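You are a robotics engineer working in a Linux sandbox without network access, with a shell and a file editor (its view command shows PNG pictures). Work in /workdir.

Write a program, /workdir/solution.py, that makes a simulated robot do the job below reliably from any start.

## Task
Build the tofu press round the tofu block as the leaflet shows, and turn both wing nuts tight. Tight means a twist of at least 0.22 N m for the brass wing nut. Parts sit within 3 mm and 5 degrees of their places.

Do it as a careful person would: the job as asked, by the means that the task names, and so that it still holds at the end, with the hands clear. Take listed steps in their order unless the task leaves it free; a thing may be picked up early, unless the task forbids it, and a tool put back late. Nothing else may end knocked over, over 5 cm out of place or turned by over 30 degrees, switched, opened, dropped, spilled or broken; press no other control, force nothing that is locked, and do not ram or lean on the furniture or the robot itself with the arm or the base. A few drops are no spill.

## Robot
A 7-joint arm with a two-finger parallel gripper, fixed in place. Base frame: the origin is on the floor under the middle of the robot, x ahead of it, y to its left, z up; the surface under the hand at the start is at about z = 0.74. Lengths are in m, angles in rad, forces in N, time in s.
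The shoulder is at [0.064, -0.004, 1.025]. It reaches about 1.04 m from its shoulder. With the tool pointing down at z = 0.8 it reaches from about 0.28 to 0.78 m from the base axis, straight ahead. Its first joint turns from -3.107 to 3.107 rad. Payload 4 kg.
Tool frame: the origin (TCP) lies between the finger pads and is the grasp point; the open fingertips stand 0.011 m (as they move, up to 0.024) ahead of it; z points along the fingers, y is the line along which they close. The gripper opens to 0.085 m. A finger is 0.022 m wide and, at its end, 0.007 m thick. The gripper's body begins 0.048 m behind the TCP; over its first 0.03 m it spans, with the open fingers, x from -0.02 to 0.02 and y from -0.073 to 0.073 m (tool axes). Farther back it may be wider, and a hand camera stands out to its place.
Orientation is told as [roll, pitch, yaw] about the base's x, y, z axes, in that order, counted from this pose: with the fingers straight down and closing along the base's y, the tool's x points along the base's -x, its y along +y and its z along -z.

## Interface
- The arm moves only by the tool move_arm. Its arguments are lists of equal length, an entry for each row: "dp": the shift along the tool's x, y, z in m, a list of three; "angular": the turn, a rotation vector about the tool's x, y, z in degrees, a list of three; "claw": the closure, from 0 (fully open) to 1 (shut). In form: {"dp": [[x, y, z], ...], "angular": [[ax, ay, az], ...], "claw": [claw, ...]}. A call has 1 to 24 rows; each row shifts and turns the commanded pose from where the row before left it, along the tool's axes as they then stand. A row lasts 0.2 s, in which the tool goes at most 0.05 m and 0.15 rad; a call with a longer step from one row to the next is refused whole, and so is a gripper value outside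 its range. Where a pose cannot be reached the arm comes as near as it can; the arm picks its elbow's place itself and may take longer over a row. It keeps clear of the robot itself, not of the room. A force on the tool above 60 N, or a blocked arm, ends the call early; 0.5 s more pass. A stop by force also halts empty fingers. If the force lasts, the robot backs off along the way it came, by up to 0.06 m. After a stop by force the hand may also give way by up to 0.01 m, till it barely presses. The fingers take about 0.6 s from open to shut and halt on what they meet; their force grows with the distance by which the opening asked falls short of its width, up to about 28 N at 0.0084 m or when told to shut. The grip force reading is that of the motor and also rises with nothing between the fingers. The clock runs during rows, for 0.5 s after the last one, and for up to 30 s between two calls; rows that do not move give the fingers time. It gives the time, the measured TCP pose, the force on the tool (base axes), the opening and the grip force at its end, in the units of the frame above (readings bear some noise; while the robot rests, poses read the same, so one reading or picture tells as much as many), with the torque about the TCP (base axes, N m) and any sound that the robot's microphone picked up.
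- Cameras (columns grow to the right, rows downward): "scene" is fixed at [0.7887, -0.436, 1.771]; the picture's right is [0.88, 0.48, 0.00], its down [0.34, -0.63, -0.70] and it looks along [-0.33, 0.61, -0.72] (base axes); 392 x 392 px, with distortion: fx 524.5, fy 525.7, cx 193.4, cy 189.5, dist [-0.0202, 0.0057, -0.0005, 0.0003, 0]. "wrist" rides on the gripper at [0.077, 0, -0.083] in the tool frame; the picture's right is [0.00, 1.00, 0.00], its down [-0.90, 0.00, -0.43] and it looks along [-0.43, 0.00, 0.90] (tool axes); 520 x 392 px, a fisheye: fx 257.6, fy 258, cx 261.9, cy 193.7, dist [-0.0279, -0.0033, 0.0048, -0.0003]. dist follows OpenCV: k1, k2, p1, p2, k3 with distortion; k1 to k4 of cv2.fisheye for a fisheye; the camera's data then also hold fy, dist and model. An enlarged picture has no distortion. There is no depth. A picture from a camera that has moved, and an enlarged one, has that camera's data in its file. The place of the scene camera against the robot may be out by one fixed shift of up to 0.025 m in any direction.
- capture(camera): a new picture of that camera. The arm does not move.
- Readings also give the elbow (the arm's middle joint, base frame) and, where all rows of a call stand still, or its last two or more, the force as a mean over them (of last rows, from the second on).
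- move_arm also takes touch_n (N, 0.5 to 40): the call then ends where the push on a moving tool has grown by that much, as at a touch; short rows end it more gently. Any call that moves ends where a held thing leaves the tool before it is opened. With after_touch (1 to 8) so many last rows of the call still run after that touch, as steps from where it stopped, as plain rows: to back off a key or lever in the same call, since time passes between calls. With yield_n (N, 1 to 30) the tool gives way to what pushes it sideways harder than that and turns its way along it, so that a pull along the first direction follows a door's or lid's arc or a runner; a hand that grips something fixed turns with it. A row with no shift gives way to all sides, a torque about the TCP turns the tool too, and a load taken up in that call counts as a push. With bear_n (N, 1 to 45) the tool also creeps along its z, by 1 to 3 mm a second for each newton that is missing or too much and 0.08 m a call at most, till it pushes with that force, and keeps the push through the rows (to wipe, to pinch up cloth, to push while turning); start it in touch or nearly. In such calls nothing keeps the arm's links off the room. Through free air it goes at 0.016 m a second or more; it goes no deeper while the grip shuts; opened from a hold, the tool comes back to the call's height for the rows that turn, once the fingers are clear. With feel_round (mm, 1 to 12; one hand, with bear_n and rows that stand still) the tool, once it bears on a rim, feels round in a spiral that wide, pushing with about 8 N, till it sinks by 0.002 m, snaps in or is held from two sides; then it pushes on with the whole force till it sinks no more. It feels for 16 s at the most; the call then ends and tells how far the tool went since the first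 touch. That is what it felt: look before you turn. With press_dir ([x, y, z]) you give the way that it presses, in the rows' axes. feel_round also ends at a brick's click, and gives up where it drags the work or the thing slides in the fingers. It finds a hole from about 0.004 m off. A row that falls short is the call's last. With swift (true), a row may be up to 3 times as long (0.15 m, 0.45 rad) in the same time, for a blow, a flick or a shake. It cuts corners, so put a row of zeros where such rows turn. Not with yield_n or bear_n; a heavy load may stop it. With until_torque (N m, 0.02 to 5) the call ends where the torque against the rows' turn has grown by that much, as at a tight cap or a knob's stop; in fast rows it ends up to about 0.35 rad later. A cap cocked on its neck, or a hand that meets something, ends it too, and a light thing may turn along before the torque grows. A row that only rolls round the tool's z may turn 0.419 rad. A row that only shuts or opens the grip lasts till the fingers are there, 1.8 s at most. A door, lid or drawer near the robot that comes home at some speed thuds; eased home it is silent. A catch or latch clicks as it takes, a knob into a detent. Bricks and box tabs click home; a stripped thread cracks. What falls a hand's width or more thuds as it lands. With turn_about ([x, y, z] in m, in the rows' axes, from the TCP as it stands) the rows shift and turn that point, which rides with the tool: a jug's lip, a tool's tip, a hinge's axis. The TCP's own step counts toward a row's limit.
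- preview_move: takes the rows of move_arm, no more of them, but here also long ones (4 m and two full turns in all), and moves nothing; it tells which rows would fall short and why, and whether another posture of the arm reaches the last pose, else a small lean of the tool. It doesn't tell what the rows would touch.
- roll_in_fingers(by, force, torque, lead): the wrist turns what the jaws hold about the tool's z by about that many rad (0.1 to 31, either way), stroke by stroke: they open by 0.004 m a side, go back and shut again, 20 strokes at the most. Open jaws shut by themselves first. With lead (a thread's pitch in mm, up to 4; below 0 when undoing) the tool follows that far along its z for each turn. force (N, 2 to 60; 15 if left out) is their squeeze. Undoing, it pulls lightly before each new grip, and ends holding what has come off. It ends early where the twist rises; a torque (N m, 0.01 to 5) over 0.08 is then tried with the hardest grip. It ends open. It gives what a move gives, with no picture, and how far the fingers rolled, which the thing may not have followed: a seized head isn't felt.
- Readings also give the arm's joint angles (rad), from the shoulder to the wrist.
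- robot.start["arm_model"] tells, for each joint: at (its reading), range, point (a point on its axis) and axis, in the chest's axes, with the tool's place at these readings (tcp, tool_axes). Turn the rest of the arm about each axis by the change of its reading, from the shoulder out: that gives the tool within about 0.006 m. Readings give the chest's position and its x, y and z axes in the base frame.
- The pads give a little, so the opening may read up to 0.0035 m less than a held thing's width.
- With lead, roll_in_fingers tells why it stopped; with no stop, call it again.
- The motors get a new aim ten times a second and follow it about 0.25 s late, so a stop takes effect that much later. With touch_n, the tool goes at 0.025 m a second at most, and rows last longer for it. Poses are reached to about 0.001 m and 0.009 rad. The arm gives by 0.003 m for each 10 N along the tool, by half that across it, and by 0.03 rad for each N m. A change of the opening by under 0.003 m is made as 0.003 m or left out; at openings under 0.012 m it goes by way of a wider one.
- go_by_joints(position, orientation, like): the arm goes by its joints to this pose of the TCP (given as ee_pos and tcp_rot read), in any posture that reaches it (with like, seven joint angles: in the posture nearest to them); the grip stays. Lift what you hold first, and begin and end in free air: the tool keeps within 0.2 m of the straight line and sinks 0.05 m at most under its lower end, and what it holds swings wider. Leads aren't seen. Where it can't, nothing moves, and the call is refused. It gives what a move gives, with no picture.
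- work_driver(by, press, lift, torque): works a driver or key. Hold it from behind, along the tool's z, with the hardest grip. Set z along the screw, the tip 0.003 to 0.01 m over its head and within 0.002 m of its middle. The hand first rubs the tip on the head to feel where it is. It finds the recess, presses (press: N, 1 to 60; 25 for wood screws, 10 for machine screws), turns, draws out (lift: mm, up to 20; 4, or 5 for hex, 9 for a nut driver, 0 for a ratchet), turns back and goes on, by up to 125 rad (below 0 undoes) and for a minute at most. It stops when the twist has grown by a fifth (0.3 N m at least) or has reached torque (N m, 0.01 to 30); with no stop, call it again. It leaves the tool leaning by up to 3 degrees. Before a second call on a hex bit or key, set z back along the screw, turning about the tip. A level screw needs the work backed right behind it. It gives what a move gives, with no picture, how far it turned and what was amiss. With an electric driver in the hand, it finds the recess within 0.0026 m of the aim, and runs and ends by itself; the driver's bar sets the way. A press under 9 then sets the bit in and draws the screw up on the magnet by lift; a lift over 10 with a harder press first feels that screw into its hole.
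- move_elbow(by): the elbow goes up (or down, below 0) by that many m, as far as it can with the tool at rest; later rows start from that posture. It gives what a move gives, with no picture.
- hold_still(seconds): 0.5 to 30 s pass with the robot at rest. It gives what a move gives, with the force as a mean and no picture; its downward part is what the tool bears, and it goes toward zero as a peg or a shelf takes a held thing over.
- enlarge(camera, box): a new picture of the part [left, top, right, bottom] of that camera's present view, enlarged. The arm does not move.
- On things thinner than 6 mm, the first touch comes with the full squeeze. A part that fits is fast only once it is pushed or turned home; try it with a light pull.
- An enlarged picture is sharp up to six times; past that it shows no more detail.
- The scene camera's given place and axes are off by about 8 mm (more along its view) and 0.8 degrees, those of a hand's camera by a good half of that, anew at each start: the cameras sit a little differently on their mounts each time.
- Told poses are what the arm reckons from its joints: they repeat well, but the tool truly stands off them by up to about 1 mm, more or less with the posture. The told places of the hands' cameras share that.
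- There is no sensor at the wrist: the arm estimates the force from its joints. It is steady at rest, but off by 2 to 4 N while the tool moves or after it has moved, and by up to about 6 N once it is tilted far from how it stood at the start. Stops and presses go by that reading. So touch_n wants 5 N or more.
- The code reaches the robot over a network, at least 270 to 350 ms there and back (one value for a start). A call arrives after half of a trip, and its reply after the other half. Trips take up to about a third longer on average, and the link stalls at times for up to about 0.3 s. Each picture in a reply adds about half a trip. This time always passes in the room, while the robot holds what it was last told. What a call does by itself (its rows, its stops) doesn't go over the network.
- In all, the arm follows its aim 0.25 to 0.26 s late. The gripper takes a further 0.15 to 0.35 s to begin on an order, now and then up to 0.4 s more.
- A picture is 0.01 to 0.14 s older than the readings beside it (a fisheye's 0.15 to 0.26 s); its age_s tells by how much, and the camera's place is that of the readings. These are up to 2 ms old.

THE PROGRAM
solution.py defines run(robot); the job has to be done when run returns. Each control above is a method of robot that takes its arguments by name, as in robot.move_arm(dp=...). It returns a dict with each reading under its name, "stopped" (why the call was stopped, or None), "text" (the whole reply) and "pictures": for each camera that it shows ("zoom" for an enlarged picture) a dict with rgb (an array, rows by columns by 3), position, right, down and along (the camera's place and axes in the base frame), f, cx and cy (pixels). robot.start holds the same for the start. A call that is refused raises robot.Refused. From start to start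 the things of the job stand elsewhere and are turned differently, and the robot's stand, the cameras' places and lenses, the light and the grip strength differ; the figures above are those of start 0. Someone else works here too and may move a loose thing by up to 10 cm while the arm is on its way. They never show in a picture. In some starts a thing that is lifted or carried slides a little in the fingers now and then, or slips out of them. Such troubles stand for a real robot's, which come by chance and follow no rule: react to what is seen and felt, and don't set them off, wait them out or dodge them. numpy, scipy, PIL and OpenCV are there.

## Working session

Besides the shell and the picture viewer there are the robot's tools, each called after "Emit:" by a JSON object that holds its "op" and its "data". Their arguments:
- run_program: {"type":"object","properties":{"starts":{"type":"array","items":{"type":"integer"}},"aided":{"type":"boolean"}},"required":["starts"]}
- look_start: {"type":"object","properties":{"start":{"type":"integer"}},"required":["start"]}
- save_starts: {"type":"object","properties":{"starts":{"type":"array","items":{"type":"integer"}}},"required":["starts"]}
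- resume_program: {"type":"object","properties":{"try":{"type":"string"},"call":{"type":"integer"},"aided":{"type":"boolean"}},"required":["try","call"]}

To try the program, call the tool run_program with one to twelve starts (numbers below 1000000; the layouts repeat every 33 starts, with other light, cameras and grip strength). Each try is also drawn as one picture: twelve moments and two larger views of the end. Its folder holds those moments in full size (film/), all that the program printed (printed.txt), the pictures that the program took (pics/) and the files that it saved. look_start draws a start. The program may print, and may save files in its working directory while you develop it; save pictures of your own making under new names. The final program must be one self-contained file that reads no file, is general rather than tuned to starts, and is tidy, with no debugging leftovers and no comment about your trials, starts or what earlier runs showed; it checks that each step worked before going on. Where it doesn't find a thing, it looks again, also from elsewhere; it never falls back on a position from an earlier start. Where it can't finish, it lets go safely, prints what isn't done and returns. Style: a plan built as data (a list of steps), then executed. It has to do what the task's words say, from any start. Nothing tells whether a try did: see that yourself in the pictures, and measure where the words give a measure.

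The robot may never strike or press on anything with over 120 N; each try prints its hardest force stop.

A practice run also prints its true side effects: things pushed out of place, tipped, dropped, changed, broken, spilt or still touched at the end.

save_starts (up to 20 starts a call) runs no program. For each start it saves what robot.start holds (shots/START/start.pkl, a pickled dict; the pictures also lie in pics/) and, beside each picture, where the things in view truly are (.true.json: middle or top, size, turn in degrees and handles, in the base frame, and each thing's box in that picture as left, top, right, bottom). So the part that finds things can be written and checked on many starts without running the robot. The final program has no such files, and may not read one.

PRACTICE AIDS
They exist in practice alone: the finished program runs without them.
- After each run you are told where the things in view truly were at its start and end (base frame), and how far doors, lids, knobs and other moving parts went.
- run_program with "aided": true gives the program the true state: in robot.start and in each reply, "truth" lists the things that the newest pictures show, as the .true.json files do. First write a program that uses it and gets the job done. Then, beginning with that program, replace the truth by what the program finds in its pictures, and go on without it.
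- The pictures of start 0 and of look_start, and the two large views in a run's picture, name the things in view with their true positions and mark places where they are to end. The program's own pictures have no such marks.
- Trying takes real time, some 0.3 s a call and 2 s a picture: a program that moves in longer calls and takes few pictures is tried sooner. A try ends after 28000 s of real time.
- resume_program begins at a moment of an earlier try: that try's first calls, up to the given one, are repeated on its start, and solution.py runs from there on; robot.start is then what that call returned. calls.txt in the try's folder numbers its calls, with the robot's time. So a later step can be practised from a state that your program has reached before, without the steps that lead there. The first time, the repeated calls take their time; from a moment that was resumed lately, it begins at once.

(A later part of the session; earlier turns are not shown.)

```bash
cd /workdir && cat src/a_geom.py src/a_kinds.py src/d_arm.py
```

```text
"""Builds the tofu press as its leaflet shows and turns both wing nuts tight.

Parts are found by colour, then measured by fitting the edges of their shapes to the hand
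camera's pictures. The job is the list PLAN at the end of this file; each step is checked.
"""
import collections
import functools
import itertools
from dataclasses import dataclass

import cv2
import numpy as np
from scipy import ndimage
from scipy.optimize import least_squares
from scipy.spatial import ConvexHull
from scipy.spatial.distance import cdist
from scipy.spatial.transform import Rotation

MM = 1e-3
DEG = np.pi / 180
TABLE_Z = 0.74
WIDEST = 0.0853
UP = np.array([0.0, 0.0, 1.0])


class Trouble(Exception):
    """Something did not go as it should; the step may be tried again."""


# ---------------------------------------------------------------- poses

def pose(shift=(0, 0, 0), turn=(0, 0, 0)):
    """A 4x4 pose from a shift and a rotation vector."""
    T = np.eye(4)
    T[:3, :3] = Rotation.from_rotvec(turn).as_matrix()
    T[:3, 3] = shift
    return T


def shift(x=0.0, y=0.0, z=0.0):
    return pose((x, y, z))


def turn(x=0.0, y=0.0, z=0.0):
    return pose(turn=(x, y, z))


def inv(T):
    out = np.eye(4)
    out[:3, :3] = T[:3, :3].T
    out[:3, 3] = -T[:3, :3].T @ T[:3, 3]
    return out


def apply(T, points):
    return np.asarray(points, float) @ T[:3, :3].T + T[:3, 3]


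def spread(poses, points):
    """The points at each of many poses."""
    return points @ poses[:, :3, :3].transpose(0, 2, 1) + poses[:, None, :3, 3]


def twist(T):
    """Shift and rotation vector of a pose, as six numbers."""
    return np.r_[T[:3, 3], Rotation.from_matrix(T[:3, :3]).as_rotvec()]


def norm(v):
    return np.linalg.norm(v, axis=-1)


def unit(v):
    return v / (norm(v)[..., None] + 1e-12)


def wrap(angle):
    return (angle + np.pi) % (2 * np.pi) - np.pi


def heading(T):
    return np.arctan2(T[1, 0], T[0, 0])


def on_table(x, y, yaw):
    return pose((x, y, TABLE_Z), (0, 0, yaw))


def lifted(T, height):
    return shift(z=height) @ T


SAME = np.eye(4)
DOWN = turn(y=np.pi)
HALF_TURN = turn(z=np.pi)


# ---------------------------------------------------------------- shapes

class Prism:
    """A convex outline drawn out along one axis; a round one shows no edges along its side."""

    def __init__(self, outline, low, high, axis=2, smooth=False):
        outline = np.array(outline, float) * MM
        across = np.eye(3)[[k for k in range(3) if k != axis]]
        along = np.eye(3)[axis]
        ring = outline @ across
        following = np.roll(ring, -1, axis=0)
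        sides = unit(np.cross(following - ring, along))
        sides *= np.sign(((ring - ring.mean(0)) * sides).sum(1))[:, None]
        low, high = along * low * MM, along * high * MM
        self.normals = np.vstack([sides, along, -along])
        self.offsets = np.r_[(sides * ring).sum(1), high @ along, -low @ along]
        self.corners = np.vstack([ring + low, ring + high])
        self.edges = []
        for i in range(len(ring)):
            self.edges += [(ring[i] + high, following[i] + high, sides[i], along, False),
                           (ring[i] + low, following[i] + low, sides[i], -along, False),
                           (ring[i] + low, ring[i] + high, sides[i], sides[i - 1], smooth)]

    def distance(self, points):
        """A lower bound of the distance from the surface, below zero inside."""
        return (points @ self.normals.T - self.offsets).max(-1)

    def hides(self, eye, points, grown=0.0):
        room = self.offsets + grown - self.normals @ eye
        rate = (points - eye) @ self.normals.T
        reach = room / np.where(abs(rate) < 1e-12, 1e-12, rate)
        enter = np.where(rate < 0, reach, 0).max(1)
        leave = np.where(rate >= 0, reach, 1).min(1)
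        return np.maximum(enter, 0) < np.minimum(leave, 1)

    def tops(self, T, spots, grown):
        """The height of its top over each spot when it stands at T; zero beside it."""
        normals = self.normals @ T[:3, :3].T
        room = self.offsets + grown + normals @ T[:3, 3] - spots @ normals[:, :2].T
        heights = room / np.where(abs(normals[:, 2]) < 1e-9, 1e-9, normals[:, 2])
        upward = normals[:, 2] > -1e-9
        top = heights[..., upward].min(-1)
        return np.where(top > heights[..., ~upward].max(-1), top, 0)

    def skin(self, spacing):
        """Points spread over its surface."""
        low, high = self.corners.min(0), self.corners.max(0)
        axes = [np.linspace(a, b, int((b - a) / spacing) + 2) for a, b in zip(low, high)]
        grid = np.stack(np.meshgrid(*axes), -1).reshape(-1, 3)
        edges = [np.linspace(a, b, int(norm(b - a) / spacing) + 2) for a, b, *_ in self.edges]
        return np.vstack([grid[abs(self.distance(grid) + 0.2 * spacing) < 0.21 * spacing]] + edges)


def box(x0, x1, y0, y1, z0, z1):
    return Prism([(x0, y0), (x1, y0), (x1, y1), (x0, y1)], z0, z1)


def circle(x, y, radius, count=32):
    angles = np.arange(count) * 2 * np.pi / count
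    return np.c_[x + radius * np.cos(angles), y + radius * np.sin(angles)]


def rod(x, radius, z0, z1):
    return Prism(circle(x, 0, radius), z0, z1, smooth=True)


class Shape:
    """A union of prisms, given in mm, with points sampled along its outer edges.

    The origin is in the middle of the underside. `holes` are (x, radius, z) of the rims of bores,
    `lines` are the x of lines across the top, and `bevel` is the radius of the rounded edges.
    """

    def __init__(self, prisms, holes=(), lines=(), spacing=3.0, bevel=0.5):
        self.prisms, self.spacing, self.bevel = prisms, spacing * MM, bevel * MM
        corners = np.vstack([p.corners for p in prisms])
        self.low, self.high = corners.min(0), corners.max(0)
        self.middle, self.size = (self.low + self.high) / 2, self.high - self.low
        self.corners = np.array(list(itertools.product(*zip(self.low, self.high))))
        rows = self._samples([edge for p in prisms for edge in p.edges])
        points, first, second = rows[:, :3], rows[:, 6:9], rows[:, 9:12]
        outer = np.ones(len(rows), bool)
        for probe in (first - second, second - first, first + second):
            outer &= self.distance(points + 0.1 * MM * unit(probe)) > 0
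        rims = [(np.r_[x * MM, self.low[1], self.high[2]], np.r_[x * MM, self.high[1:]], UP, UP, False) for x in lines]
        for x, radius, z in holes:
            ring = np.c_[circle(x, 0, radius, 16), np.full(16, z)] * MM
            face = np.array([0, 0, np.sign(z * MM - self.high[2] / 4)])
            rims += [(a, b, face, unit(ring.mean(0) - (a + b) / 2), False)
                     for a, b in zip(ring, np.roll(ring, -1, axis=0))]
        rows = np.vstack([rows[outer]] + ([self._samples(rims)] if rims else []))
        self.points, self.tangents, self.first, self.second = np.split(rows[:, :12], 4, axis=1)
        self.smooth, self.lengths = rows[:, 12] > 0, rows[:, 13]

    def _samples(self, edges):
        rows = []
        for a, b, first, second, smooth in edges:
            length = norm(b - a)
            count = max(1, round(length / self.spacing))
            for t in (np.arange(count) + 0.5) / count:
                rows.append(np.r_[a + t * (b - a), (b - a) / length, first, second, smooth, length / count])
        return np.array(rows)

    def distance(self, points):
        return np.min([p.distance(points) for p in self.prisms], axis=0)

    def hides(self, eye, points, grown=0.0):
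        return np.any([p.hides(eye, points, grown) for p in self.prisms], axis=0)


def mirrored(make):
    return [make(-1), make(1)]


def tofu_block(width):
    return Shape([box(-44, 44, -width / 2, width / 2, 0, 40)], bevel=2.0)


def notched_board(half, notch, solid, prongs):
    """A board with two notches 13 mm wide; `solid` and `prongs` are spans of height."""
    return Shape([box(-half, half, -6, 6, *solid), box(6.5 - notch, notch - 6.5, -6, 6, *prongs)]
                 + mirrored(lambda s: box(s * (notch + 6.5), s * half, -6, 6, *prongs)))


BED_TOP, GROOVE_FLOOR, RECESS_FLOOR, SHOULDER, STUD_TOP, STUD_X = 22, 14, 18, 104, 130.5, 88
WING_SPAN, WING_TIPS = 46 * MM, np.array([0, 0, 18.65 * MM])
WING = [(8, 2.8), (15.7, 6.3), (23, 14.3), (23, 23), (15, 24), (8, 13)]

BED = Shape(
    [box(-105, 105, -62, 62, 0, GROOVE_FLOOR), box(-46.5, 46.5, -26.5, 26.5, GROOVE_FLOOR, RECESS_FLOOR)]
    + mirrored(lambda s: box(-105, 105, s * 42.5, s * 62, GROOVE_FLOOR, BED_TOP))
    + mirrored(lambda s: box(s * 72.5, s * 105, -42.5, 42.5, GROOVE_FLOOR, BED_TOP))
    + mirrored(lambda s: box(s * 46.5, s * 72.5, -29.5, 29.5, GROOVE_FLOOR, BED_TOP))
    + mirrored(lambda s: box(-46.5, 46.5, s * 26.5, s * 29.5, GROOVE_FLOOR, BED_TOP))
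    + mirrored(lambda s: rod(s * STUD_X, 7.3, BED_TOP, SHOULDER))
    + mirrored(lambda s: rod(s * STUD_X, 4, SHOULDER, STUD_TOP - 0.6)), bevel=0.8)
DRAIN = Shape([box(-45.5, 45.5, -25.5, 25.5, 0, 14)], bevel=1.2,
              lines=[x + side for x in np.linspace(-34, 34, 6) for side in (-1.6, 1.6)])
TOFU = tofu_block(52)
LONG = notched_board(72, 54, (0, 38), (38, 68))
SHORT = notched_board(54, 36, (30, 60), (0, 30))
LID = Shape([box(-46.5, 46.5, -28.5, 28.5, 0, 8), box(-61, 61, -11, 11, 8, 30)])
BAR = Shape([box(-104, 104, -14, 14, 0, 14)], holes=[(s * STUD_X, 4.5, z) for s in (-1, 1) for z in (0, 14)])
NUT = Shape([rod(0, 9, 0, 12.5)] + mirrored(lambda s: Prism([(s * x, z) for x, z in WING], -2.5, 2.5, axis=1)),
            holes=[(0, 4.3, 0), (0, 4.3, 12.5)], spacing=1.5)
DISH = Shape([box(-69, 69, -49, 49, 0, 5)] + mirrored(lambda s: box(-68, 68, s * 49, s * 55, 5, 11))
             + mirrored(lambda s: box(s * 69, s * 75, -48, 48, 5, 11)), bevel=2.0)
RACK = Shape([box(-65, 65, -94, 94, 0, 6)]
             + [box(-65, 65, y + s * 6.5, y + s * 13, 6, 18) for y in (-75, -25, 25, 75) for s in (-1, 1)])
LEAFLET = Shape([Prism([(-97, 0), (97, 0), (97, 265)], -210, 210, axis=0)], spacing=8.0)


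def fingertip(opening):
    """How far the fingertips stand ahead of the TCP."""
    return np.sqrt(0.0571 ** 2 - (opening / 2 - 0.005) ** 2) * 0.94 - 0.0294


class Hand:
    """The fingers, their links, the gripper's body and its cameras, in the tool frame."""

    def __init__(self, opening):
        y, z = opening / 2 / MM, fingertip(opening) / MM
        pad = [(y, z), (y + 7.5, z), (y + 13, z - 14), (y + 14, z - 44), (y, z - 38)]
        link = [(y + 1, z - 38), (y + 28, z - 43), (y + 34, z - 51), (57 + y / 3, -66), (57, -90), (6, -90)]
        self.fingers = (mirrored(lambda s: Prism([(s * a, b) for a, b in pad], -11, 11, axis=0))
                        + mirrored(lambda s: Prism([(s * a, b) for a, b in link], -16, 16, axis=0))
                        + [box(-20, 20, -40, 40, -110, -54)])
        self.prisms = self.fingers + [box(56, 104, -20, 20, -119, -74), box(26, 95, -53, 53, -180, -125),
                                      box(-66, -31, -22, 22, -139, -76), box(-44, 44, -44, 44, -330, -100)]
        self.corners = np.vstack([p.corners for p in self.prisms])
        points = np.vstack([p.skin((5 if k < 2 else 10) * MM) for k, p in enumerate(self.prisms)])
        self.points = points[self.distance(points) > -3 * MM]

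    def distance(self, points):
        return np.min([p.distance(points) for p in self.prisms], axis=0)


@functools.lru_cache(maxsize=None)
def hand_of_width(millimetres):
    return Hand(millimetres * MM)


def hand(opening):
    return hand_of_width(round(min(opening, WIDEST) / MM))


# ---------------------------------------------------------------- the parts and how they can be held

@dataclass(frozen=True, eq=False)
class Grip:
    """The tool's pose on a part, the part's width there, and how ill that grip suits it."""
    tool: np.ndarray
    width: float
    cost: float = 0.0

    def askew(self, angle):
        """The tool's pose if it is tipped sideways about the pads, so that the part must tip to meet them."""
        pads = shift(z=fingertip(self.width) - 5 * MM)
        return self.tool @ pads @ turn(x=angle) @ inv(pads)


def grips_from_above(width, tips, offset=0, lean=0, axes=SAME, cost=0.0):
    """Both grips with the fingertips `tips` mm over the underside, moved and leant towards the camera."""
    return [Grip(side @ axes @ shift(-offset * MM, 0, tips * MM) @ turn(y=-lean * DEG) @ DOWN
                 @ shift(z=-fingertip(width * MM)), width * MM, cost) for side in (SAME, HALF_TURN)]


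def grips_all_round(shape, low, high, axis):
    """Grips on two opposite faces of a box (mm) in a shape, from every side, with enough of the pads on them."""
    middle, half = np.add(high, low) / 2, np.subtract(high, low) / 2
    width, flat = 2 * half[axis] * MM, [k for k in range(3) if k != axis]
    axes = (turn(z=np.pi / 2), SAME, turn(x=np.pi / 2))[axis]
    pad = np.array(list(itertools.product(np.arange(-10.5, 11), [0], np.arange(-34.5, 0))))
    centre, needed, grips = shape.middle / MM - middle, min(60, 2 * np.prod(half[flat])), []
    for angle, side in itertools.product(np.arange(0, 360, 15) * DEG, (SAME, HALF_TURN)):
        frame = axes @ turn(y=angle) @ side
        ahead, short = np.sign(frame[:3, 2] + 1e-6), 2 + 11 * abs(frame[:3, 0])
        deepest = ahead * centre + shape.size / 2 / MM - short
        depths = [np.unique(np.minimum([7 - h, h + 6, h - short[k], *(d for d in range(-32, 33, 16) if abs(d) < h)],
                                       deepest[k]).round()) if k != axis else [0] for k, h in enumerate(half)]
        for tips in ahead * list(itertools.product(*depths)):
            points = (apply(frame, pad) + tips)[:, flat]
            touching = points[(abs(points) < half[flat]).all(1)]
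            if len(touching) >= needed:
                cost = 3 * needed / len(touching) + norm(touching.mean(0) - centre[flat]) / 25
                grips.append(Grip(shift(*(middle + tips) * MM) @ frame @ shift(z=-fingertip(width)), width, cost))
    return grips


def wing_pinches():
    """Grips on a nut's wing tips, at every lean and as deep as the table allows in each of its rests."""
    grips = []
    for angle, lean, side in itertools.product(np.arange(4) * np.pi / 2, np.arange(-60, 61, 7.5) * DEG, (SAME, HALF_TURN)):
        rest, slope = turn(x=angle), np.array([abs(np.sin(lean)), np.cos(lean)])
        room = rest[2, :3] @ WING_TIPS - apply(rest, NUT.points)[:, 2].min() - 1.4 * MM
        across = min(11 * MM, room / slope.sum())
        depth = min((room - across * slope[0]) / slope[1], 17 * MM)
        tool = (shift(*WING_TIPS) @ inv(rest) @ QUARTER_TURN @ side @ turn(y=lean) @ DOWN
                @ shift(np.sign(lean) * (11 * MM - across), 0, depth - fingertip(WING_SPAN)))
        grips.append(Grip(tool, WING_SPAN, 12 * MM / depth))
    return grips


class GripSet:
    def __init__(self, grips):
        self.all = grips
        self.tools, self.costs = np.array([g.tool for g in grips]), np.array([g.cost for g in grips])
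        self.corners = np.array([hand(g.width).corners for g in grips])


@dataclass(frozen=True, eq=False)
class Kind:
    """A sort of thing: `grips` serve to fit it, `pinches` to move it or turn it over."""
    name: str
    shape: Shape
    material: str
    count: int = 1
    grips: tuple = ()
    pinches: tuple = ()
    rests: tuple = (SAME,)
    reversible: bool = False
    squeeze: float = np.inf
    stand: "Kind" = None

    def fitting(self):
        return GripSet(self.grips)

    def handling(self):
        grips = [g for pinch in self.pinches for g in grips_all_round(self.shape, *pinch)]
        grips += wing_pinches() if self.shape is NUT else []
        return GripSet(self.grips + [g for g in grips if hand(g.width + 3 * MM).distance(
            apply(inv(g.tool), self.shape.points)).min() > 0])

    def resting(self, rest, x, y, yaw):
        """The pose with its middle over x, y, lying on the table in that way."""
        T = turn(z=yaw) @ rest @ pose(-self.shape.middle)
        return shift(x, y, TABLE_Z - apply(T, self.shape.points)[:, 2].min()) @ T


ON_FACE, ON_END, OVER = turn(x=np.pi / 2), turn(y=np.pi / 2), turn(x=np.pi)
QUARTER_TURN = turn(z=np.pi / 2)

ANY_SIDE = (SAME, ON_END, ON_FACE, OVER)

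PRESS_BED = Kind("press bed", BED, "steel")
BOARD_RACK = Kind("rack", RACK, "dark wood")
TOFU_DISH = Kind("dish", DISH, "blue")
LEAFLET_STAND = Kind("leaflet", LEAFLET, "white")
DRAIN_BOARD = Kind("drain board", DRAIN, "red wood", 1, grips_from_above(52, 5, 18, -15),
                   [((-45, -26, 0), (45, 26, 14), 1), ((-45, -26, 0), (45, 26, 14), 2)], ANY_SIDE)
TOFU_BLOCK = Kind("tofu", TOFU, "white", 1, grips_from_above(52, 7),
                  [((-44, -26, 0), (44, 26, 40), 1), ((-44, -26, 0), (44, 26, 40), 2)], ANY_SIDE[:3],
                  reversible=True, squeeze=5 * MM, stand=TOFU_DISH)
LONG_BOARD = Kind("long board", LONG, "pale wood", 2, grips_from_above(12, 53, 9),
                  [((-47, -6, 0), (47, 6, 68), 1), ((-47, -6, 0), (47, 6, 68), 2)], ANY_SIDE, stand=BOARD_RACK)
SHORT_BOARD = Kind("short board", SHORT, "pale wood", 2,
                   grips_from_above(12, 44, 15, 12) + grips_from_above(12, 44, -15, -12, cost=0.7),
                   [((-54, -6, 30), (54, 6, 60), 1), ((-29, -6, 0), (29, 6, 60), 1), ((-29, -6, 0), (29, 6, 60), 2)],
                   ANY_SIDE, stand=BOARD_RACK)
PRESS_LID = Kind("lid", LID, "pale wood", 1, grips_from_above(22, 12),
                 [((-61, -11, 8), (61, 11, 30), 1), ((-46, -28.5, 0), (46, 28.5, 8), 1), ((-46, -11, 0), (46, 11, 30), 2)],
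                 (SAME, ON_END, OVER))
CROSS_BAR = Kind("cross bar", BAR, "dark wood", 1, grips_from_above(28, 3),
                 [((-80, -14, 0), (80, 14, 14), 1), ((-80, -14, 0), (80, 14, 14), 2)], (SAME, ON_FACE), reversible=True)
WING_NUT = Kind("wing nut", NUT, "brass", 2,
                [grip for lean in (0, -13, -22)
                 for grip in grips_from_above(46, 2 - lean / 5, 0, lean, QUARTER_TURN, abs(lean) / 15)],
                [((-3, -9, 0), (3, 9, 12.5), 1)], (ON_FACE, SAME, OVER))
SCENE = (PRESS_BED, LEAFLET_STAND, TOFU_BLOCK, DRAIN_BOARD, CROSS_BAR, PRESS_LID, LONG_BOARD, SHORT_BOARD,
         WING_NUT, BOARD_RACK, TOFU_DISH)


@dataclass(frozen=True, eq=False)
class Seat:
    """A part's place in the bed's frame; it starts to go in `entry` above that, one end first if `snug`."""
    name: str
    kind: Kind
    place: np.ndarray
    entry: float
    snug: bool = False

    @property
    def places(self):
        return [self.place @ turn(z=angle * DEG) for angle in range(0, 360, 30 if self.kind is WING_NUT else 180)]

    @property
    def slack(self):
        return sigmas(2, 2, 8, 8, 8, 180) if self.kind is WING_NUT else sigmas(2.2, 2.2, 2.2, 3.5, 3.5, 3.5)


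def misfit(shape, actual, wanted):
    """How far the middle of a shape is from where it should be, and how far it is turned."""
    return twist(inv(wanted @ pose(shape.middle)) @ actual @ pose(shape.middle))


class Thing:
    """One thing. Its pose is None while unknown, and in the tool frame while it is held."""

    def __init__(self, kind, place=None):
        self.kind, self.name, self.shape, self.pose = kind, kind.name, kind.shape, place
        self.held, self.seat, self.tight = False, None, False

    @property
    def middle(self):
        return apply(self.pose, self.shape.middle)


# ---------------------------------------------------------------- the arm

class Kinematics:
    """The arm with its elbow up, as two links and a ball wrist."""

    def __init__(self, start):
        model = start["arm_model"]
        points, axes = np.array(model["point"]), np.array(model["axis"])
        self.limits = np.array(model["range"])
        self.shoulder = np.array(start["chest position"]) + [*points[0, :2], points[1, 2]]
        self.upper = abs((points[3] - points[1]) @ axes[2])
        self.fore = abs((points[5] - points[3]) @ axes[4])
        self.hand = abs((np.array(model["tcp"]) - points[5]) @ axes[6])
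        self.near, self.far = self.span(self.limits[3, 1] - 0.06), self.span(0.25)

    def span(self, elbow):
        return np.sqrt(self.upper ** 2 + self.fore ** 2 + 2 * self.upper * self.fore * np.cos(elbow))

    def wrist(self, tool):
        return tool[..., :3, 3] - self.hand * tool[..., :3, 2] - self.shoulder

    def bends(self, wrist):
        """The shoulder's swing and lean and the elbow's angle that bring the wrist nearest to a place."""
        span = np.clip(norm(wrist), self.near, self.far)
        elbow = np.arccos((span ** 2 - self.upper ** 2 - self.fore ** 2) / (2 * self.upper * self.fore))
        lean = np.arctan2(norm(wrist[..., :2]), wrist[..., 2]) - np.arcsin(self.fore * np.sin(elbow) / span)
        return np.arctan2(wrist[..., 1], wrist[..., 0]), lean, elbow

    def joints(self, tool, like=(0, 0, 0, 0, 0, 0.15, 0)):
        """The joint angles for one tool pose or many, with the wrist bent as in `like`; NaN where out of reach."""
        wrist = self.wrist(tool)
        swing, lean, elbow = self.bends(wrist)
        side = np.stack([-np.sin(swing), np.cos(swing), 0 * swing], -1)
        along = np.stack([np.sin(lean + elbow) * np.cos(swing), np.sin(lean + elbow) * np.sin(swing),
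                          np.cos(lean + elbow)], -1)
        R = np.stack([np.cross(side, along), side, along], -2) @ tool[..., :3, :3]
        likeness = R[..., :2, 2] @ [np.cos(like[4]), -np.sin(like[4])] + 2 * (1 - R[..., 2, 2] ** 2) * np.sin(like[5])
        way = np.where(likeness > 0, 1, -1)
        q = np.stack([swing, lean, 0 * swing, elbow, -np.arctan2(way * R[..., 1, 2], way * R[..., 0, 2]),
                      way * np.arccos(np.clip(R[..., 2, 2], -1, 1)),
                      np.arctan2(way * R[..., 2, 1], way * R[..., 2, 0])], -1)
        free = ((q > self.limits[:, 0] + 0.05) & (q < self.limits[:, 1] - 0.05)).all(-1)
        free &= (abs(norm(wrist) - self.span(elbow)) < 1e-6) & (abs(q[..., 6]) < self.limits[6, 1] - 0.15)
        return np.where(free[..., None], q, np.nan)

    def reaches(self, tool):
        return np.isfinite(self.joints(tool)[..., 0])

    def tool(self, q):
        elbow = pose(self.shoulder) @ turn(z=q[0]) @ turn(y=q[1]) @ shift(z=self.upper) @ turn(y=q[3])
        return (elbow @ shift(z=self.fore) @ turn(z=-q[4]) @ turn(y=q[5]) @ turn(z=np.pi - q[6])
                @ shift(z=self.hand))

    def tool_at(self, q, place):
        """The tool's pose at a place, with the wrist's joints as they are in q."""
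        q = q.copy()
        for _ in range(10):
            tool = self.tool(q)
            tool[:3, 3] = place
            q[[0, 1, 3]] = (q[[0, 1, 3]] + self.bends(self.wrist(tool))) / 2
        return tool

    def within_reach(self, tool, radius=np.inf):
        """The pose, moved level towards or away from the shoulder as far as the arm needs."""
        wrist = self.wrist(tool)
        out = norm(wrist[..., :2])
        least, most = (np.sqrt(np.maximum(span ** 2 - wrist[..., 2] ** 2, 0.03)) for span in (self.near, self.far))
        moved = tool.copy()
        moved[..., :2, 3] += unit(wrist[..., :2]) * (np.clip(np.minimum(out, radius), least, most) - out)[..., None]
        return moved

    def tipped(self, tool, pivot, angle):
        """The pose, tipped about a point so that the wrist comes nearer to the shoulder."""
        axis = unit(np.cross(pivot - self.shoulder, UP))
        return shift(*pivot) @ turn(*axis * angle) @ shift(*-pivot) @ tool


def between(a, b, count):
    """Poses on the straight way from a to b, without a itself."""
    move = twist(inv(a) @ b)
    return [a @ pose(move[:3] * t, move[3:] * t) for t in np.arange(1, count + 1) / count]


def row_count(a, b, step, angle):
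    move = twist(inv(a) @ b)
    return max(1, int(np.ceil(max(norm(move[:3]) / step, norm(move[3:]) / angle))))


class Arm:
    """Moves and readings. Rows count from the commanded pose, `aim`, which the tool keeps near."""
    PLAY = np.r_[np.full(3, 0.5 * MM), np.full(3, 0.25 * DEG)]
    STILL = np.zeros(6)

    def __init__(self, robot):
        self.robot, self.kin, self.claw, self.dropped = robot, Kinematics(robot.start), 0.0, False
        self.read(robot.start)
        self.aim = self.tool

    def read(self, reply):
        self.tool = pose(reply["ee_pos"], Rotation.from_euler("xyz", reply["tcp_rot"]).as_rotvec()) @ DOWN
        self.opening, self.angles = reply["opening"], np.array(reply["joint angles"])
        self.force = np.array(reply.get("mean force", reply["wrist_force"]))
        self.torque = np.array(reply["wrist_torque"])
        self.stopped = reply["stopped"]
        self.dropped |= "left the tool" in (self.stopped or "")

    def send(self, rows, **options):
        """Runs rows given as twists; False if they were stopped early."""
        for part in np.array_split(np.array(rows), -(-len(rows) // 24)):
            self.read(self.robot.move_arm(dp=part[:, :3].tolist(), angular=(part[:, 3:] / DEG).tolist(),
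                                          claw=[self.claw] * len(part), **options))
            if self.stopped:
                self.aim = self.tool
                return False
            for row in part:
                self.aim = self.aim @ pose(row[:3], row[3:])
        if not options:
            ahead = np.clip(twist(inv(self.tool) @ self.aim), -self.PLAY, self.PLAY)
            self.aim = self.tool @ pose(ahead[:3], ahead[3:])
        return True

    def follow(self, poses, step=0.03, angle=7 * DEG, **options):
        way = [self.aim]
        for goal in poses:
            way += between(way[-1], goal, row_count(way[-1], goal, step, angle))
        return self.send([twist(inv(a) @ b) for a, b in zip(way, way[1:])] + [self.STILL] * 2, **options)

    def rest(self, seconds=0.5):
        self.read(self.robot.hold_still(seconds=seconds))

    def grip(self, opening):
        self.claw = float(np.clip(1 - opening / WIDEST, 0, 1))
        self.send([self.STILL])
        self.dropped = False

    def take_posture(self, goal, joints):
        """Goes to a pose in free air by the joints, ending near the given ones."""
        try:
            self.read(self.robot.go_by_joints(
                position=goal[:3, 3].tolist(), like=joints.tolist(),
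                orientation=Rotation.from_matrix((goal @ DOWN)[:3, :3]).as_euler("xyz").tolist()))
        except self.robot.Refused:
            return False
        self.aim = self.tool if self.stopped else goal
        return True
```

```bash
cd /workdir && cat src/e_bench.py src/f_plan.py
```

```text
# ---------------------------------------------------------------- looking and moving among the things

CLEAR_Z = TABLE_Z + 0.155


class Lost(Trouble):
    """A thing is not where it was thought to be."""

    def __init__(self, thing, how="is not where it was"):
        super().__init__(f"the {thing.name} {how}")
        self.thing = thing


class Bench:
    """The robot at its table, and what it knows of the things there."""

    def __init__(self, robot):
        self.robot, self.arm = robot, Arm(robot)
        self.kin = self.arm.kin
        self.camera = Camera(robot.start["pictures"]["wrist"], self.arm.tool)
        self.things = [Thing(kind) for kind in SCENE for _ in range(kind.count)]
        self.bed, self.load, self.width = self.things[0], None, 0.0

    def where(self, thing):
        return self.arm.tool @ thing.pose if thing.held else thing.pose

    def outline(self, thing):
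        return apply(self.where(thing), thing.shape.points)

    def wide_view(self):
        return View(self.robot.capture(camera="wrist")["pictures"]["wrist"], self.camera, self.arm.opening)

    def close_views(self, points, margin=8, most=3):
        """Enlarged pictures that together hold these points."""
        lens = self.camera.lens
        size = np.array(lens["rgb"].shape[1::-1])
        pixels = np.clip(to_pixels(lens, apply(inv(self.camera.at(self.arm.tool)), points)), 0, size)
        low, high = pixels.min(0) - margin, pixels.max(0) + margin
        count = int(np.clip(np.ceil((high - low).max() / max((high - low).min(), 150) - 0.15), 1, most))
        half = np.clip(max((high - low).min(), (high - low).max() / count) / 2, 44, 130)
        slack = np.maximum((high - low) / 2 - half, 0) * (count > 1)
        views = []
        for t in np.linspace(-1, 1, count):
            middle = np.clip((low + high) / 2 + t * slack, half, size - half)
            reply = self.robot.enlarge(camera="wrist", box=[int(v) for v in np.r_[middle - half, middle + half]])
            views.append(View(reply["pictures"]["zoom"], self.camera, self.arm.opening))
        return views

    def viewpoints(self, spot, distances):
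        """Poses from which the camera sees a spot from sides that differ as much as can be."""
        tools = np.array([turn(z=yaw) @ turn(x=aside) @ turn(y=ahead) @ DOWN for yaw, aside, ahead in itertools.product(
            np.arange(12) * 30 * DEG, np.array([0, 18, -18]) * DEG, np.array([14, -4]) * DEG)])
        eyes = tools @ self.camera.mount
        sights = unit(eyes[:, :3, :3] @ [0, -0.1, 1])
        traits, relief, chosen = np.c_[sights, 0.3 * eyes[:, :3, 0]], Relief(self.things, 0.02), {}
        for distance in distances:
            tools[:, :3, 3] = spot - distance * sights - eyes[:, :3, 3]
            poses = np.array([self.aloft(tool, 0.66) for tool in tools])
            usable = (abs(self.kin.joints(poses)[:, 6]) < 2.7) & relief.clears(spread(poses, hand(WIDEST).corners))
            novelty = cdist(traits, traits[list(chosen)]).min(1) if chosen else -sights[:, 2]
            best = np.argmax(np.where(usable, novelty - 10 * norm((poses - tools)[:, :2, 3]), -np.inf))
            chosen[best] = poses[best]
        return sorted(chosen.values(), key=lambda tool: self.kin.joints(tool)[6])

    def corners(self):
        """The corners of the hand and of its load, in the tool frame."""
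        load = [apply(self.load.pose, self.load.shape.corners)] if self.load else []
        return np.vstack([hand(self.arm.opening).corners] + load)

    def lowest(self, tool):
        return apply(tool, self.corners())[:, 2].min()

    def aloft(self, tool, radius=np.inf, height=CLEAR_Z):
        return self.kin.within_reach(lifted(tool, max(0, height - self.lowest(tool))), radius)

    def fingers_empty(self):
        return self.arm.dropped or self.arm.opening < self.width - 8 * MM

    def check_load(self):
        if self.load and self.fingers_empty():
            raise Trouble(f"the {self.load.name} slipped out of the fingers")

    def move(self, *poses, **options):
        finished = self.arm.follow(poses, **options)
        self.check_load()
        if not finished:
            raise Trouble("the arm was stopped: " + self.arm.stopped)

    def lower(self, *poses, push=9):
        """Goes gently through the poses; tells how far above the last something stopped the hand."""
        finished = self.arm.follow(poses, step=4 * MM, touch_n=push)
        self.check_load()
        if not finished: note("  lower stopped", self.arm.stopped, self.arm.force, tw(inv(poses[-1]) @ self.arm.tool))
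        return 0.0 if finished else self.arm.tool[2, 3] - poses[-1][2, 3]

    def rise(self, height, way=UP):
        first = shift(*way * min(height, 0.03)) @ self.arm.aim
        self.move(self.kin.within_reach(first), self.kin.within_reach(lifted(first, max(height - 0.03, 0))), step=0.012)

    def posture(self, goal, height):
        """The joint angles at a height over a goal, from which the arm can go straight down to it."""
        above, below = self.aloft(goal, height=height), self.kin.joints(self.kin.within_reach(goal))
        for joints in (self.kin.joints(above, np.nan_to_num(below)), self.kin.joints(above), below):
            if np.isfinite(joints[0]):
                return joints
        raise Trouble("a pose is out of reach")

    def route(self, goal, height):
        """Poses at a height that turn as the joints would, while the TCP goes on an arc round the shoulder."""
        start, end = (self.aloft(tool, height=height) for tool in (self.arm.tool, goal))
        first, last = self.kin.joints(start, self.arm.angles), self.posture(goal, height)
        if np.isnan(first[0]):
            first = self.arm.angles * [1, 1, 0, 1, 1, 1, 1]
        (x, y, z), way = (np.array([start, end])[:, :3, 3] - self.kin.shoulder).T, []
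        count = int(np.ceil(max(abs(last - first).max() / 0.12, norm(end[:3, 3] - start[:3, 3]) / 0.03)))
        for t in np.arange(1, count) / count:
            radius, swing, rise = np.array([np.hypot(x, y), np.unwrap(np.arctan2(y, x)), z]) @ [1 - t, t]
            limit = 0.58 + 0.2 * abs(2 * t - 1) ** 3
            place = self.kin.shoulder + apply(turn(z=swing), [min(radius, limit), 0, rise])
            way.append(self.aloft(self.kin.tool_at(first + (last - first) * t, place), limit, height))
        return [start] + way + [end]

    def carrying_height(self, goal):
        """The least height at which a load passes over all that stands, or may be put, near its way."""
        solid = np.vstack([self.corners(), hand(self.width).points[::12], apply(self.load.pose, self.load.shape.points[::4])])
        points = spread(np.array(self.route(goal, TABLE_Z + 0.03)), solid)
        rise, height = (points[..., 2] - points[..., 2].min(1, keepdims=True)).ravel(), TABLE_Z
        for thing in self.things:
            if thing.pose is None:
                return CLEAR_Z
            if thing is not self.load:
                outline = self.outline(thing)[::4]
                berth = 0.11 if thing.kind.grips and not thing.seat else 0.04
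                near = cdist(points[..., :2].reshape(-1, 2), outline[:, :2]).min(1) < berth
                height = max(height, outline[:, 2].max() - rise[near].min(initial=np.inf))
        return min(height + 0.03, CLEAR_Z)

    def travel(self, goal):
        """Rises above the things, swings round and comes down to the goal."""
        height = self.carrying_height(goal) if self.load else CLEAR_Z
        self.move(*self.route(goal, height), step=0.04)
        if abs(self.arm.angles - self.posture(goal, height)).max() > 0.3:
            note("  posture", self.arm.angles, self.posture(goal, height))
            self.move(self.aloft(self.arm.aim))
            if not self.arm.take_posture(self.aloft(goal), self.posture(goal, CLEAR_Z)):
                self.move(self.aloft(goal))
            self.check_load()
        self.move(self.kin.within_reach(goal))


SURE, ABSENT = 1.2, 0.45


class Lookout(Bench):
    """Finds the things, and finds them again when they have moved."""

    def __init__(self, robot):
        super().__init__(robot)
        scene = robot.start["pictures"]["scene"]
        eye, along = np.array(scene["position"]), np.array(scene["along"])
        x, y = (eye + along * (TABLE_Z - eye[2]) / along[2] - self.kin.shoulder)[:2]
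        self.ahead = shift(*self.kin.shoulder[:2]) @ turn(z=np.arctan2(y, x))
        self.random, self.surveys = np.random.default_rng(0), 0
        self.tint = self.spots = self.rim = None

    def missing(self):
        return [t for t in self.things if t.pose is None]

    def views_round(self, spot, distances, radius):
        """Wide views and close views of a spot, from several sides."""
        wide, close = [], []
        self.arm.grip(WIDEST)
        for tool in self.viewpoints(spot, distances):
            self.travel(tool)
            wide.append(self.wide_view())
            close += self.close_views(spot + np.c_[circle(0, 0, radius, 8), np.zeros(8)], 0, 1)
        return wide, close

    def views_of_table(self):
        """Wide views from an arc over the table; every other time the camera faces the other way."""
        side, views = (-1) ** self.surveys, []
        self.surveys += 1
        self.arm.grip(WIDEST)
        tools = [self.ahead @ turn(z=swing) @ shift(0.47, 0, TABLE_Z + 0.42) @ turn(z=side * np.pi / 2)
                 @ turn(y=20 * DEG) @ DOWN for swing in np.linspace(-60, 60, 6) * DEG]
        for tool in min(tools, tools[::-1], key=lambda way: norm((way[0] - self.arm.tool)[:3, 3])):
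            self.travel(tool)
            views.append(self.wide_view())
        return views

    def find(self, things, views, spots, tumbled=False, hints=()):
        if not things:
            return
        overheads = [Overhead(view, self.tint) for view in views]
        for thing in things:
            near = spots[norm(spots[:, :2]) < (1.1 if thing.kind is LEAFLET_STAND else 0.9)]
            merit = locate(thing, overheads, self.things, near, self.random, tumbled,
                           [hints[thing]] if thing in hints else [])
            note("  found", thing.name, merit, tw(thing.pose))
            if merit < SURE:
                thing.pose = None

    def survey(self):
        """Makes out the table, measures the camera's error on the bed, and finds all things."""
        views = self.views_of_table()
        view, middle = views[len(views) // 2], square(apply(self.ahead, [0.48, 0, 0]), 0.2, 40).reshape(-1, 3)
        samples = tints(view.sample(view.rgb, view.pixels(middle[view.sees(middle)])))
        self.tint = table_tint(samples, np.median(samples, axis=0))
        spots = square((0, 0), 1.1, 551).reshape(-1, 3)
        self.spots = spots[inside(table_rim([Overhead(view, self.tint) for view in views]), spots) > 0]
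        for thing in self.things:
            thing.pose = None
        locate(self.bed, [Overhead(view, self.tint) for view in views], self.things, self.spots, self.random)
        self.find([t for t in self.things if t.kind is LEAFLET_STAND], views, self.spots)
        wide, close = self.views_round(self.bed.pose[:3, 3] + 0.03 * UP, (0.27, 0.42, 0.3, 0.34, 0.3), 0.125)
        calibrate(close + views, self.bed, [self.bed])
        self.find(self.missing(), views + wide, self.spots)
        parts = [t for t in self.things if t.pose is not None and (t.kind.grips or t is self.bed)]
        fit(close + views + wide, {t: in_plane(t.pose[2, :3], 3, 0.2, 3, 0.1) for t in parts}, self.things, CAMERA_PLAY)
        self.rim = ConvexHull(np.vstack([apply(t.pose, t.shape.corners)[:, :2] for t in parts])).equations
        note("  survey", snap(views, self.things, self.things), tw(self.camera.error))

    def carry_along(self, before):
        """Moves what is built on the bed by as much as the bed's pose has changed."""
        if abs(wrap(heading(self.bed.pose) - heading(before))) > np.pi / 2:
            self.bed.pose = self.bed.pose @ HALF_TURN
        for thing in self.things:
            if thing.seat:
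                thing.pose = self.bed.pose @ inv(before) @ thing.pose

    def sits_in(self, part, seat):
        """Whether a part is in a seat, as nearly as the job needs."""
        return any((abs(misfit(part.shape, self.where(part), self.bed.pose @ place)) < seat.slack).all()
                   for place in seat.places)

    def exposure(self, thing, views):
        """How much of a thing's outline the views show."""
        shown, whole = (sum(e.lengths[e.outline].sum() for e in visible_edges(views, thing, things, MM))
                        for things in (self.things, [thing]))
        return shown / max(whole, len(views) * norm(thing.shape.size))

    def confirm(self, thing, views):
        """Whether a loose thing still is about where it was."""
        before = thing.pose
        share = fit(views, {thing: in_plane(before[2, :3], 2, 0.3, 2, 0.1)}, self.things, reaches=WIDE_REACH)[thing][0]
        note("  confirm", thing.name, share, tw(inv(before) @ thing.pose))
        if thing is self.bed:
            self.carry_along(before)
        return share > (FOUND if thing.kind.grips else 0.4)

    def locked(self, part):
        """Whether a fitted part is held in its seat by another one that lies over it."""
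        raised = self.outline(part) + 6 * MM * UP
        return any(other.shape.distance(apply(inv(other.pose), raised)).min() < -1.5 * MM
                   for other in self.things if other.seat and other is not part)

    def check_seat(self, part, views, spots):
        """Takes a fitted part for loose again if it is missing from its seat, or clearly better seen out of it."""
        x, y, z, roll, pitch, yaw = np.diag(sigmas(6, 6, 7, 8, 5, 20 if part.kind is WING_NUT else 6))
        before, margin, results = part.pose, 0.06 / self.exposure(part, views), []

        def weigh(play):
            share = fit(views, {part: play}, self.things)[part][0]
            results.append((share - margin * (not self.sits_in(part, part.seat)), part.pose))

        weigh(sigmas(0.5, 0.5, 0.2, 0.15, 0.15, 0.3))
        for directions in ([z, pitch], [z, roll, y], [x, y, yaw]):
            part.pose = before
            sweep(views, part, self.things, directions)
            weigh(sigmas(1.5, 1.5, 1.5, 2, 2, 2))
        if max(share for share, _ in results) < FOUND:
            self.find([part], views, spots, True)
            if part.pose is not None:
                weigh(sigmas(1.5, 1.5, 1.5, 2, 2, 2))
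        share, part.pose = max(results, key=lambda result: result[0])
        note("  seated", part.name, margin, np.array([r[0] for r in results]), tw(inv(self.bed.pose) @ part.pose))
        if share < ABSENT:
            part.pose = part.seat = None
        elif not self.sits_in(part, part.seat):
            part.seat = None
        elif part.kind is not WING_NUT:
            part.pose = before

    def review(self, spot, distances=(0.33, 0.3, 0.33, 0.3), suspect=None):
        """Looks at a place from several sides and brings the poses of the things there up to date."""
        wide, close = self.views_round(np.r_[spot[:2], TABLE_Z + 0.04], distances, 0.1)
        views, near = wide + close, self.spots[norm(self.spots[:, :2] - spot[:2]) < 0.26]
        self.find(self.missing(), views, near, True)
        doubted = {}
        for thing in self.things:
            if thing.pose is None or norm(thing.middle[:2] - spot[:2]) > 0.22 or self.exposure(thing, views) < 0.3:
                continue
            before = thing.pose
            if thing.seat:
                if not self.locked(thing):
                    self.check_seat(thing, views, near)
            elif thing is self.bed and not self.confirm(thing, views):
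                self.find([thing], views, near, hints={thing: before})
                thing.pose = before if thing.pose is None else thing.pose
                self.carry_along(before)
            elif thing is not self.bed and (thing is suspect or not self.confirm(thing, views)):
                doubted[thing] = before
        for thing in doubted:
            thing.pose = None
        if doubted:
            self.find(self.missing(), views, near, True, doubted)
        for thing, before in doubted.items():
            if thing.pose is None and not thing.kind.grips:
                thing.pose = before
        note("  review", snap(wide[:1] + close, self.things, self.things))

    def find_missing(self):
        """Looks over the whole table for what is missing, and then closely at whatever seems to be it."""
        missing = self.missing()
        if missing:
            views = self.views_of_table()
            overheads = [Overhead(view, self.tint) for view in views]
            for thing in missing:
                if thing.pose is None:
                    locate(thing, overheads, self.things, self.spots[norm(self.spots[:, :2]) < 0.9], self.random, True)
                    spot, thing.pose = thing.middle, None
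                    self.review(spot)


# ---------------------------------------------------------------- choosing grips

ROOM, LITTLE_ROOM = 9 * MM, 4 * MM
HOVER = 0.06
MOST_TIP = 3 * DEG
SKEWS = (5, -5, 10, -10, 16, -16)


def gap(opening, tool, things):
    """The least distance between the hand and the things, which are given as (shape, pose)."""
    body, least = hand(opening), np.inf
    for shape, T in things:
        least = min(least, shape.distance(apply(inv(T) @ tool, body.points)).min(),
                    body.distance(apply(inv(tool) @ T, shape.points)).min())
    return least


@dataclass
class Move:
    """How to take a part (a grip, the tool's pose on it, the fingers' room), and where to: a target or a rest."""
    part: Thing
    grip: Grip
    approach: np.ndarray
    room: float
    to: np.ndarray
    final: bool
    cost: float


def way_out(tool):
    """The direction nearest to straight up in which the fingers slide along what they hold."""
    return unit(UP - tool[2, 1] * tool[:3, 1])


class Planner:
    """Finds grips that take a part to its place, by way of the table where no single grip does."""

    def __init__(self, bench, part):
        self.kin, self.rim, self.barred, self.width = bench.kin, bench.rim, bench.barred, bench.width
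        self.part, self.kind = part, part.kind
        others = [t for t in bench.things if t is not part]
        self.relief, self.bare_relief = Relief(others), Relief(others, 1.5 * MM)
        self.spots = list(self.relief.free_spots(self.kin.shoulder[:2], bench.rim, bench.where(part)[:3, 3]))

    def effort(self, tools):
        """How awkward poses are for the arm; infinite where they, or the way up, are out of reach."""
        q = self.kin.joints(tools)
        effort = (q[..., 6] / 2.6) ** 4 + (q[..., 4] / 1.5) ** 2 + (q[..., 5] / 1.9) ** 6 + (0.3 / q[..., 3]) ** 2
        above = lifted(tools, HOVER + 0.02)
        swerve = norm((self.kin.within_reach(above) - above)[..., :2, 3])
        free = np.isfinite(effort) & (swerve < 0.025) & self.kin.reaches(self.kin.within_reach(lifted(tools, 0.16)))
        return np.where(free, effort + swerve / 0.02, np.inf)

    def efforts(self, T, tools, corners):
        """The effort of each of the tool's poses on the part at T, if it keeps the hand over the table."""
        up = T[2] @ tools
        possible = (up[:, 2] < -np.cos(62 * DEG)) & (abs(up[:, 1]) < np.sin(42 * DEG))
        lowest = np.einsum("nij,nj->ni", corners[possible], up[possible, :3]).min(1, initial=0.1)
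        possible[possible] = lowest + up[possible, 3] > TABLE_Z + 1.2 * MM
        efforts = np.full(len(tools), np.inf)
        efforts[possible] = self.effort(T @ tools[possible]) + (4 * up[:, 1] ** 2 + 8 * (1 + up[:, 2]) ** 3)[possible]
        return efforts

    def room(self, tool, width):
        """How far the fingers can stand off a thing of that width on each side; zero if they do not fit."""
        for room, relief in ((ROOM, self.relief), (LITTLE_ROOM, self.bare_relief)):
            points = apply(tool, hand(width + 2 * room).points)
            if (relief.clears(points) and relief.clears(points + 0.03 * way_out(tool))
                    and self.bare_relief.clears(apply(tool, hand(width).points))):
                return room
        return 0.0

    def placements(self):
        rests = [*self.kind.rests] + [rest @ HALF_TURN for rest in self.kind.rests if abs(rest[2, 2]) < 0.5]
        for spot, toll in self.spots:
            for rest, yaw in itertools.product(rests, np.arange(12) * 30 * DEG):
                T = self.kind.resting(rest, *spot, yaw)
                points = apply(T, self.kind.shape.points[::3])
                if all(self.relief.clears(points + [*side, 0]) for side in circle(0, 0, 0.012, 4)):
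                    yield T, toll + 3

    def parking(self, tool):
        """A pose of the tool, turned about the upright, that sets the held part down in a free place."""
        options = []
        for (spot, toll), yaw in itertools.product(self.spots, np.arange(12) * 30 * DEG):
            turned = turn(z=yaw) @ tool
            points = apply(turned @ self.part.pose, self.part.shape.points)
            lowest = min(points[:, 2].min(), apply(turned, hand(self.width).corners)[:, 2].min())
            offset = np.r_[spot - points[:, :2].mean(0), TABLE_Z + MM - lowest]
            if self.relief.clears(points + offset) and self.room(shift(*offset) @ turned, self.width) == ROOM:
                options.append((self.effort(shift(*offset) @ turned) + toll, shift(*offset) @ turned))
        effort, best = min(options, key=lambda option: option[0], default=(np.inf, None))
        if effort == np.inf:
            raise Trouble(f"there is no room to put the {self.part.name} down")
        return best

    def stroke(self, random):
        """Start and end of a level stroke of the shut fingertips that pushes or draws the part into the open."""
        part, options = self.part, []
        points, top = apply(part.pose, part.shape.points), Relief([part], 0)
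        for angle in np.arange(16) * np.pi / 8:
            way = np.array([np.cos(angle), np.sin(angle), 0])
            ahead = points + np.array([0.01, 0.025, 0.045])[:, None, None] * way
            blocked = np.clip(self.bare_relief.under(ahead) - ahead[..., 2], 0, 0.02).mean() / (0.5 * MM)
            blocked += 2 * (inside(self.rim, part.middle + 0.04 * way) < min(0, inside(self.rim, part.middle)))
            line = part.middle - np.arange(0, 0.12, MM)[:, None] * way
            edge = line[max(np.flatnonzero(top.under(line) > TABLE_Z), default=0)]
            heights = np.arange(points[:, 2].min() + 3 * MM, top.under(edge + 2 * MM * way) - 3 * MM, 4 * MM)
            starts = [(np.r_[(edge - 0.016 * way)[:2], z], 0.05, 30 * (z - heights[0])) for z in heights]
            starts.append((np.r_[part.middle[:2], top.under(part.middle) - 3 * MM], 0.035, 1.5))
            for (tips, length, cost), roll in itertools.product(starts, np.arange(4) * np.pi / 2):
                start = shift(*tips) @ turn(z=angle + roll) @ DOWN @ shift(z=-fingertip(0))
                tools = np.array([shift(*way * length * t) @ start for t in np.linspace(0, 1, 5)])
                if tips[2] > TABLE_Z + 2 * MM and self.bare_relief.clears(spread(tools, hand(0).points)).all():
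                    options.append((blocked + cost + self.effort(tools).max() / 3 + random.random(), start, tools[-1]))
        cost, *stroke = min(options, key=lambda option: option[0], default=(np.inf,))
        if cost == np.inf:
            raise Lost(part, "can be neither gripped nor pushed")
        return stroke

    def first_move(self, targets, entry, direct=True):
        """The move that the part needs next; unless `direct`, it goes to the table first."""
        return (direct and self.search(targets, entry, [], self.kind.fitting, True, ())
                or self.search(targets, entry, list(self.placements()), self.kind.handling, direct, SKEWS))

    def squared(self):
        """The pose that a wing nut would have if it had not rolled or tipped, with its wing tips where they are."""
        T = self.part.pose
        up = max(np.vstack([np.eye(3)[1:], -np.eye(3)[1:]]) @ T[:3, :3].T, key=lambda axis: axis[2])
        tips = apply(T, WING_TIPS)
        square = shift(*tips) @ turn(*unit(np.cross(up, UP)) * np.arccos(min(up[2], 1))) @ shift(*-tips) @ T
        floor = apply(T, NUT.points)[:, 2].min()
        return lifted(square, (floor if floor > TABLE_Z + 2 * MM else TABLE_Z) - apply(square, NUT.points)[:, 2].min())

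    def approaches(self, grips, skews):
        """For each grip the effort, the tool's pose on the part and the fingers' room; askew if need be."""
        tries = [(0, grips.tools)] + [(abs(skew), np.array([g.askew(skew * DEG) for g in grips.all])) for skew in skews]
        if self.kind is WING_NUT:
            tries[1:1] = [(1 + mm, inv(self.part.pose) @ lifted(self.squared(), mm * MM) @ grips.tools) for mm in (0, 1.5)]
        best, tools, rooms = np.full(len(grips.all), np.inf), grips.tools.copy(), np.zeros(len(grips.all))
        for toll, tried in tries:
            efforts = self.efforts(self.part.pose, tried, grips.corners) + toll
            for n in np.flatnonzero(efforts < best):
                room = self.room(self.part.pose @ tried[n], grips.all[n].width)
                if room and efforts[n] + 4 * (room < ROOM) < best[n] and (self.part, grips.all[n]) not in self.barred:
                    best[n], tools[n], rooms[n] = efforts[n] + 4 * (room < ROOM), tried[n], room
        return best, tools, rooms

    def search(self, targets, entry, placements, grips, direct, skews):
        """The first move of the cheapest chain of moves; room for the hand at a placement is checked as needed."""
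        openings, approaches, rooms = self.approaches(grips, skews)
        if openings.min() == np.inf:
            return None
        tolls = np.array([toll for _, toll in placements])
        efforts = np.array([self.efforts(T, grips.tools, grips.corners) for T, _ in placements])
        endings = np.full((len(targets), len(grips.all)), np.inf)
        for ending, target in zip(endings, targets):
            T, tools = lifted(target, entry), self.kind.fitting.tools
            ending[:len(tools)] = np.minimum(self.effort(T @ tools),
                                             self.effort(self.kin.tipped(T, T[:3, 3], MOST_TIP) @ tools) + 12)
        checked = set()
        while True:
            values, stops = [grips.costs + endings.min(0)], []
            for _ in range(5 if placements else 0):
                onward = efforts + (tolls + (efforts + values[-1]).min(1))[:, None]
                stops.append(onward.argmin(0))
                values.append(grips.costs + onward.min(0))
            totals = np.array(values) + openings
            if not direct:
                totals[0] = np.inf
            if totals.min() == np.inf:
                return None
            depth, first = np.unravel_index(totals.argmin(), totals.shape)
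            chain, n = [], first
            for level in reversed(range(depth)):
                chain.append(stops[level][n])
                n = np.argmin(efforts[chain[-1]] + values[level])
            if checked.issuperset(chain):
                goal = placements[chain[0]][0] if depth else targets[endings[:, first].argmin()]
                return Move(self.part, grips.all[first], approaches[first], rooms[first], goal, not depth, totals.min())
            for k in set(chain) - checked:
                checked.add(k)
                for n in np.flatnonzero(np.isfinite(efforts[k])):
                    if self.room(placements[k][0] @ grips.tools[n], grips.all[n].width) < ROOM:
                        efforts[k, n] = np.inf
```

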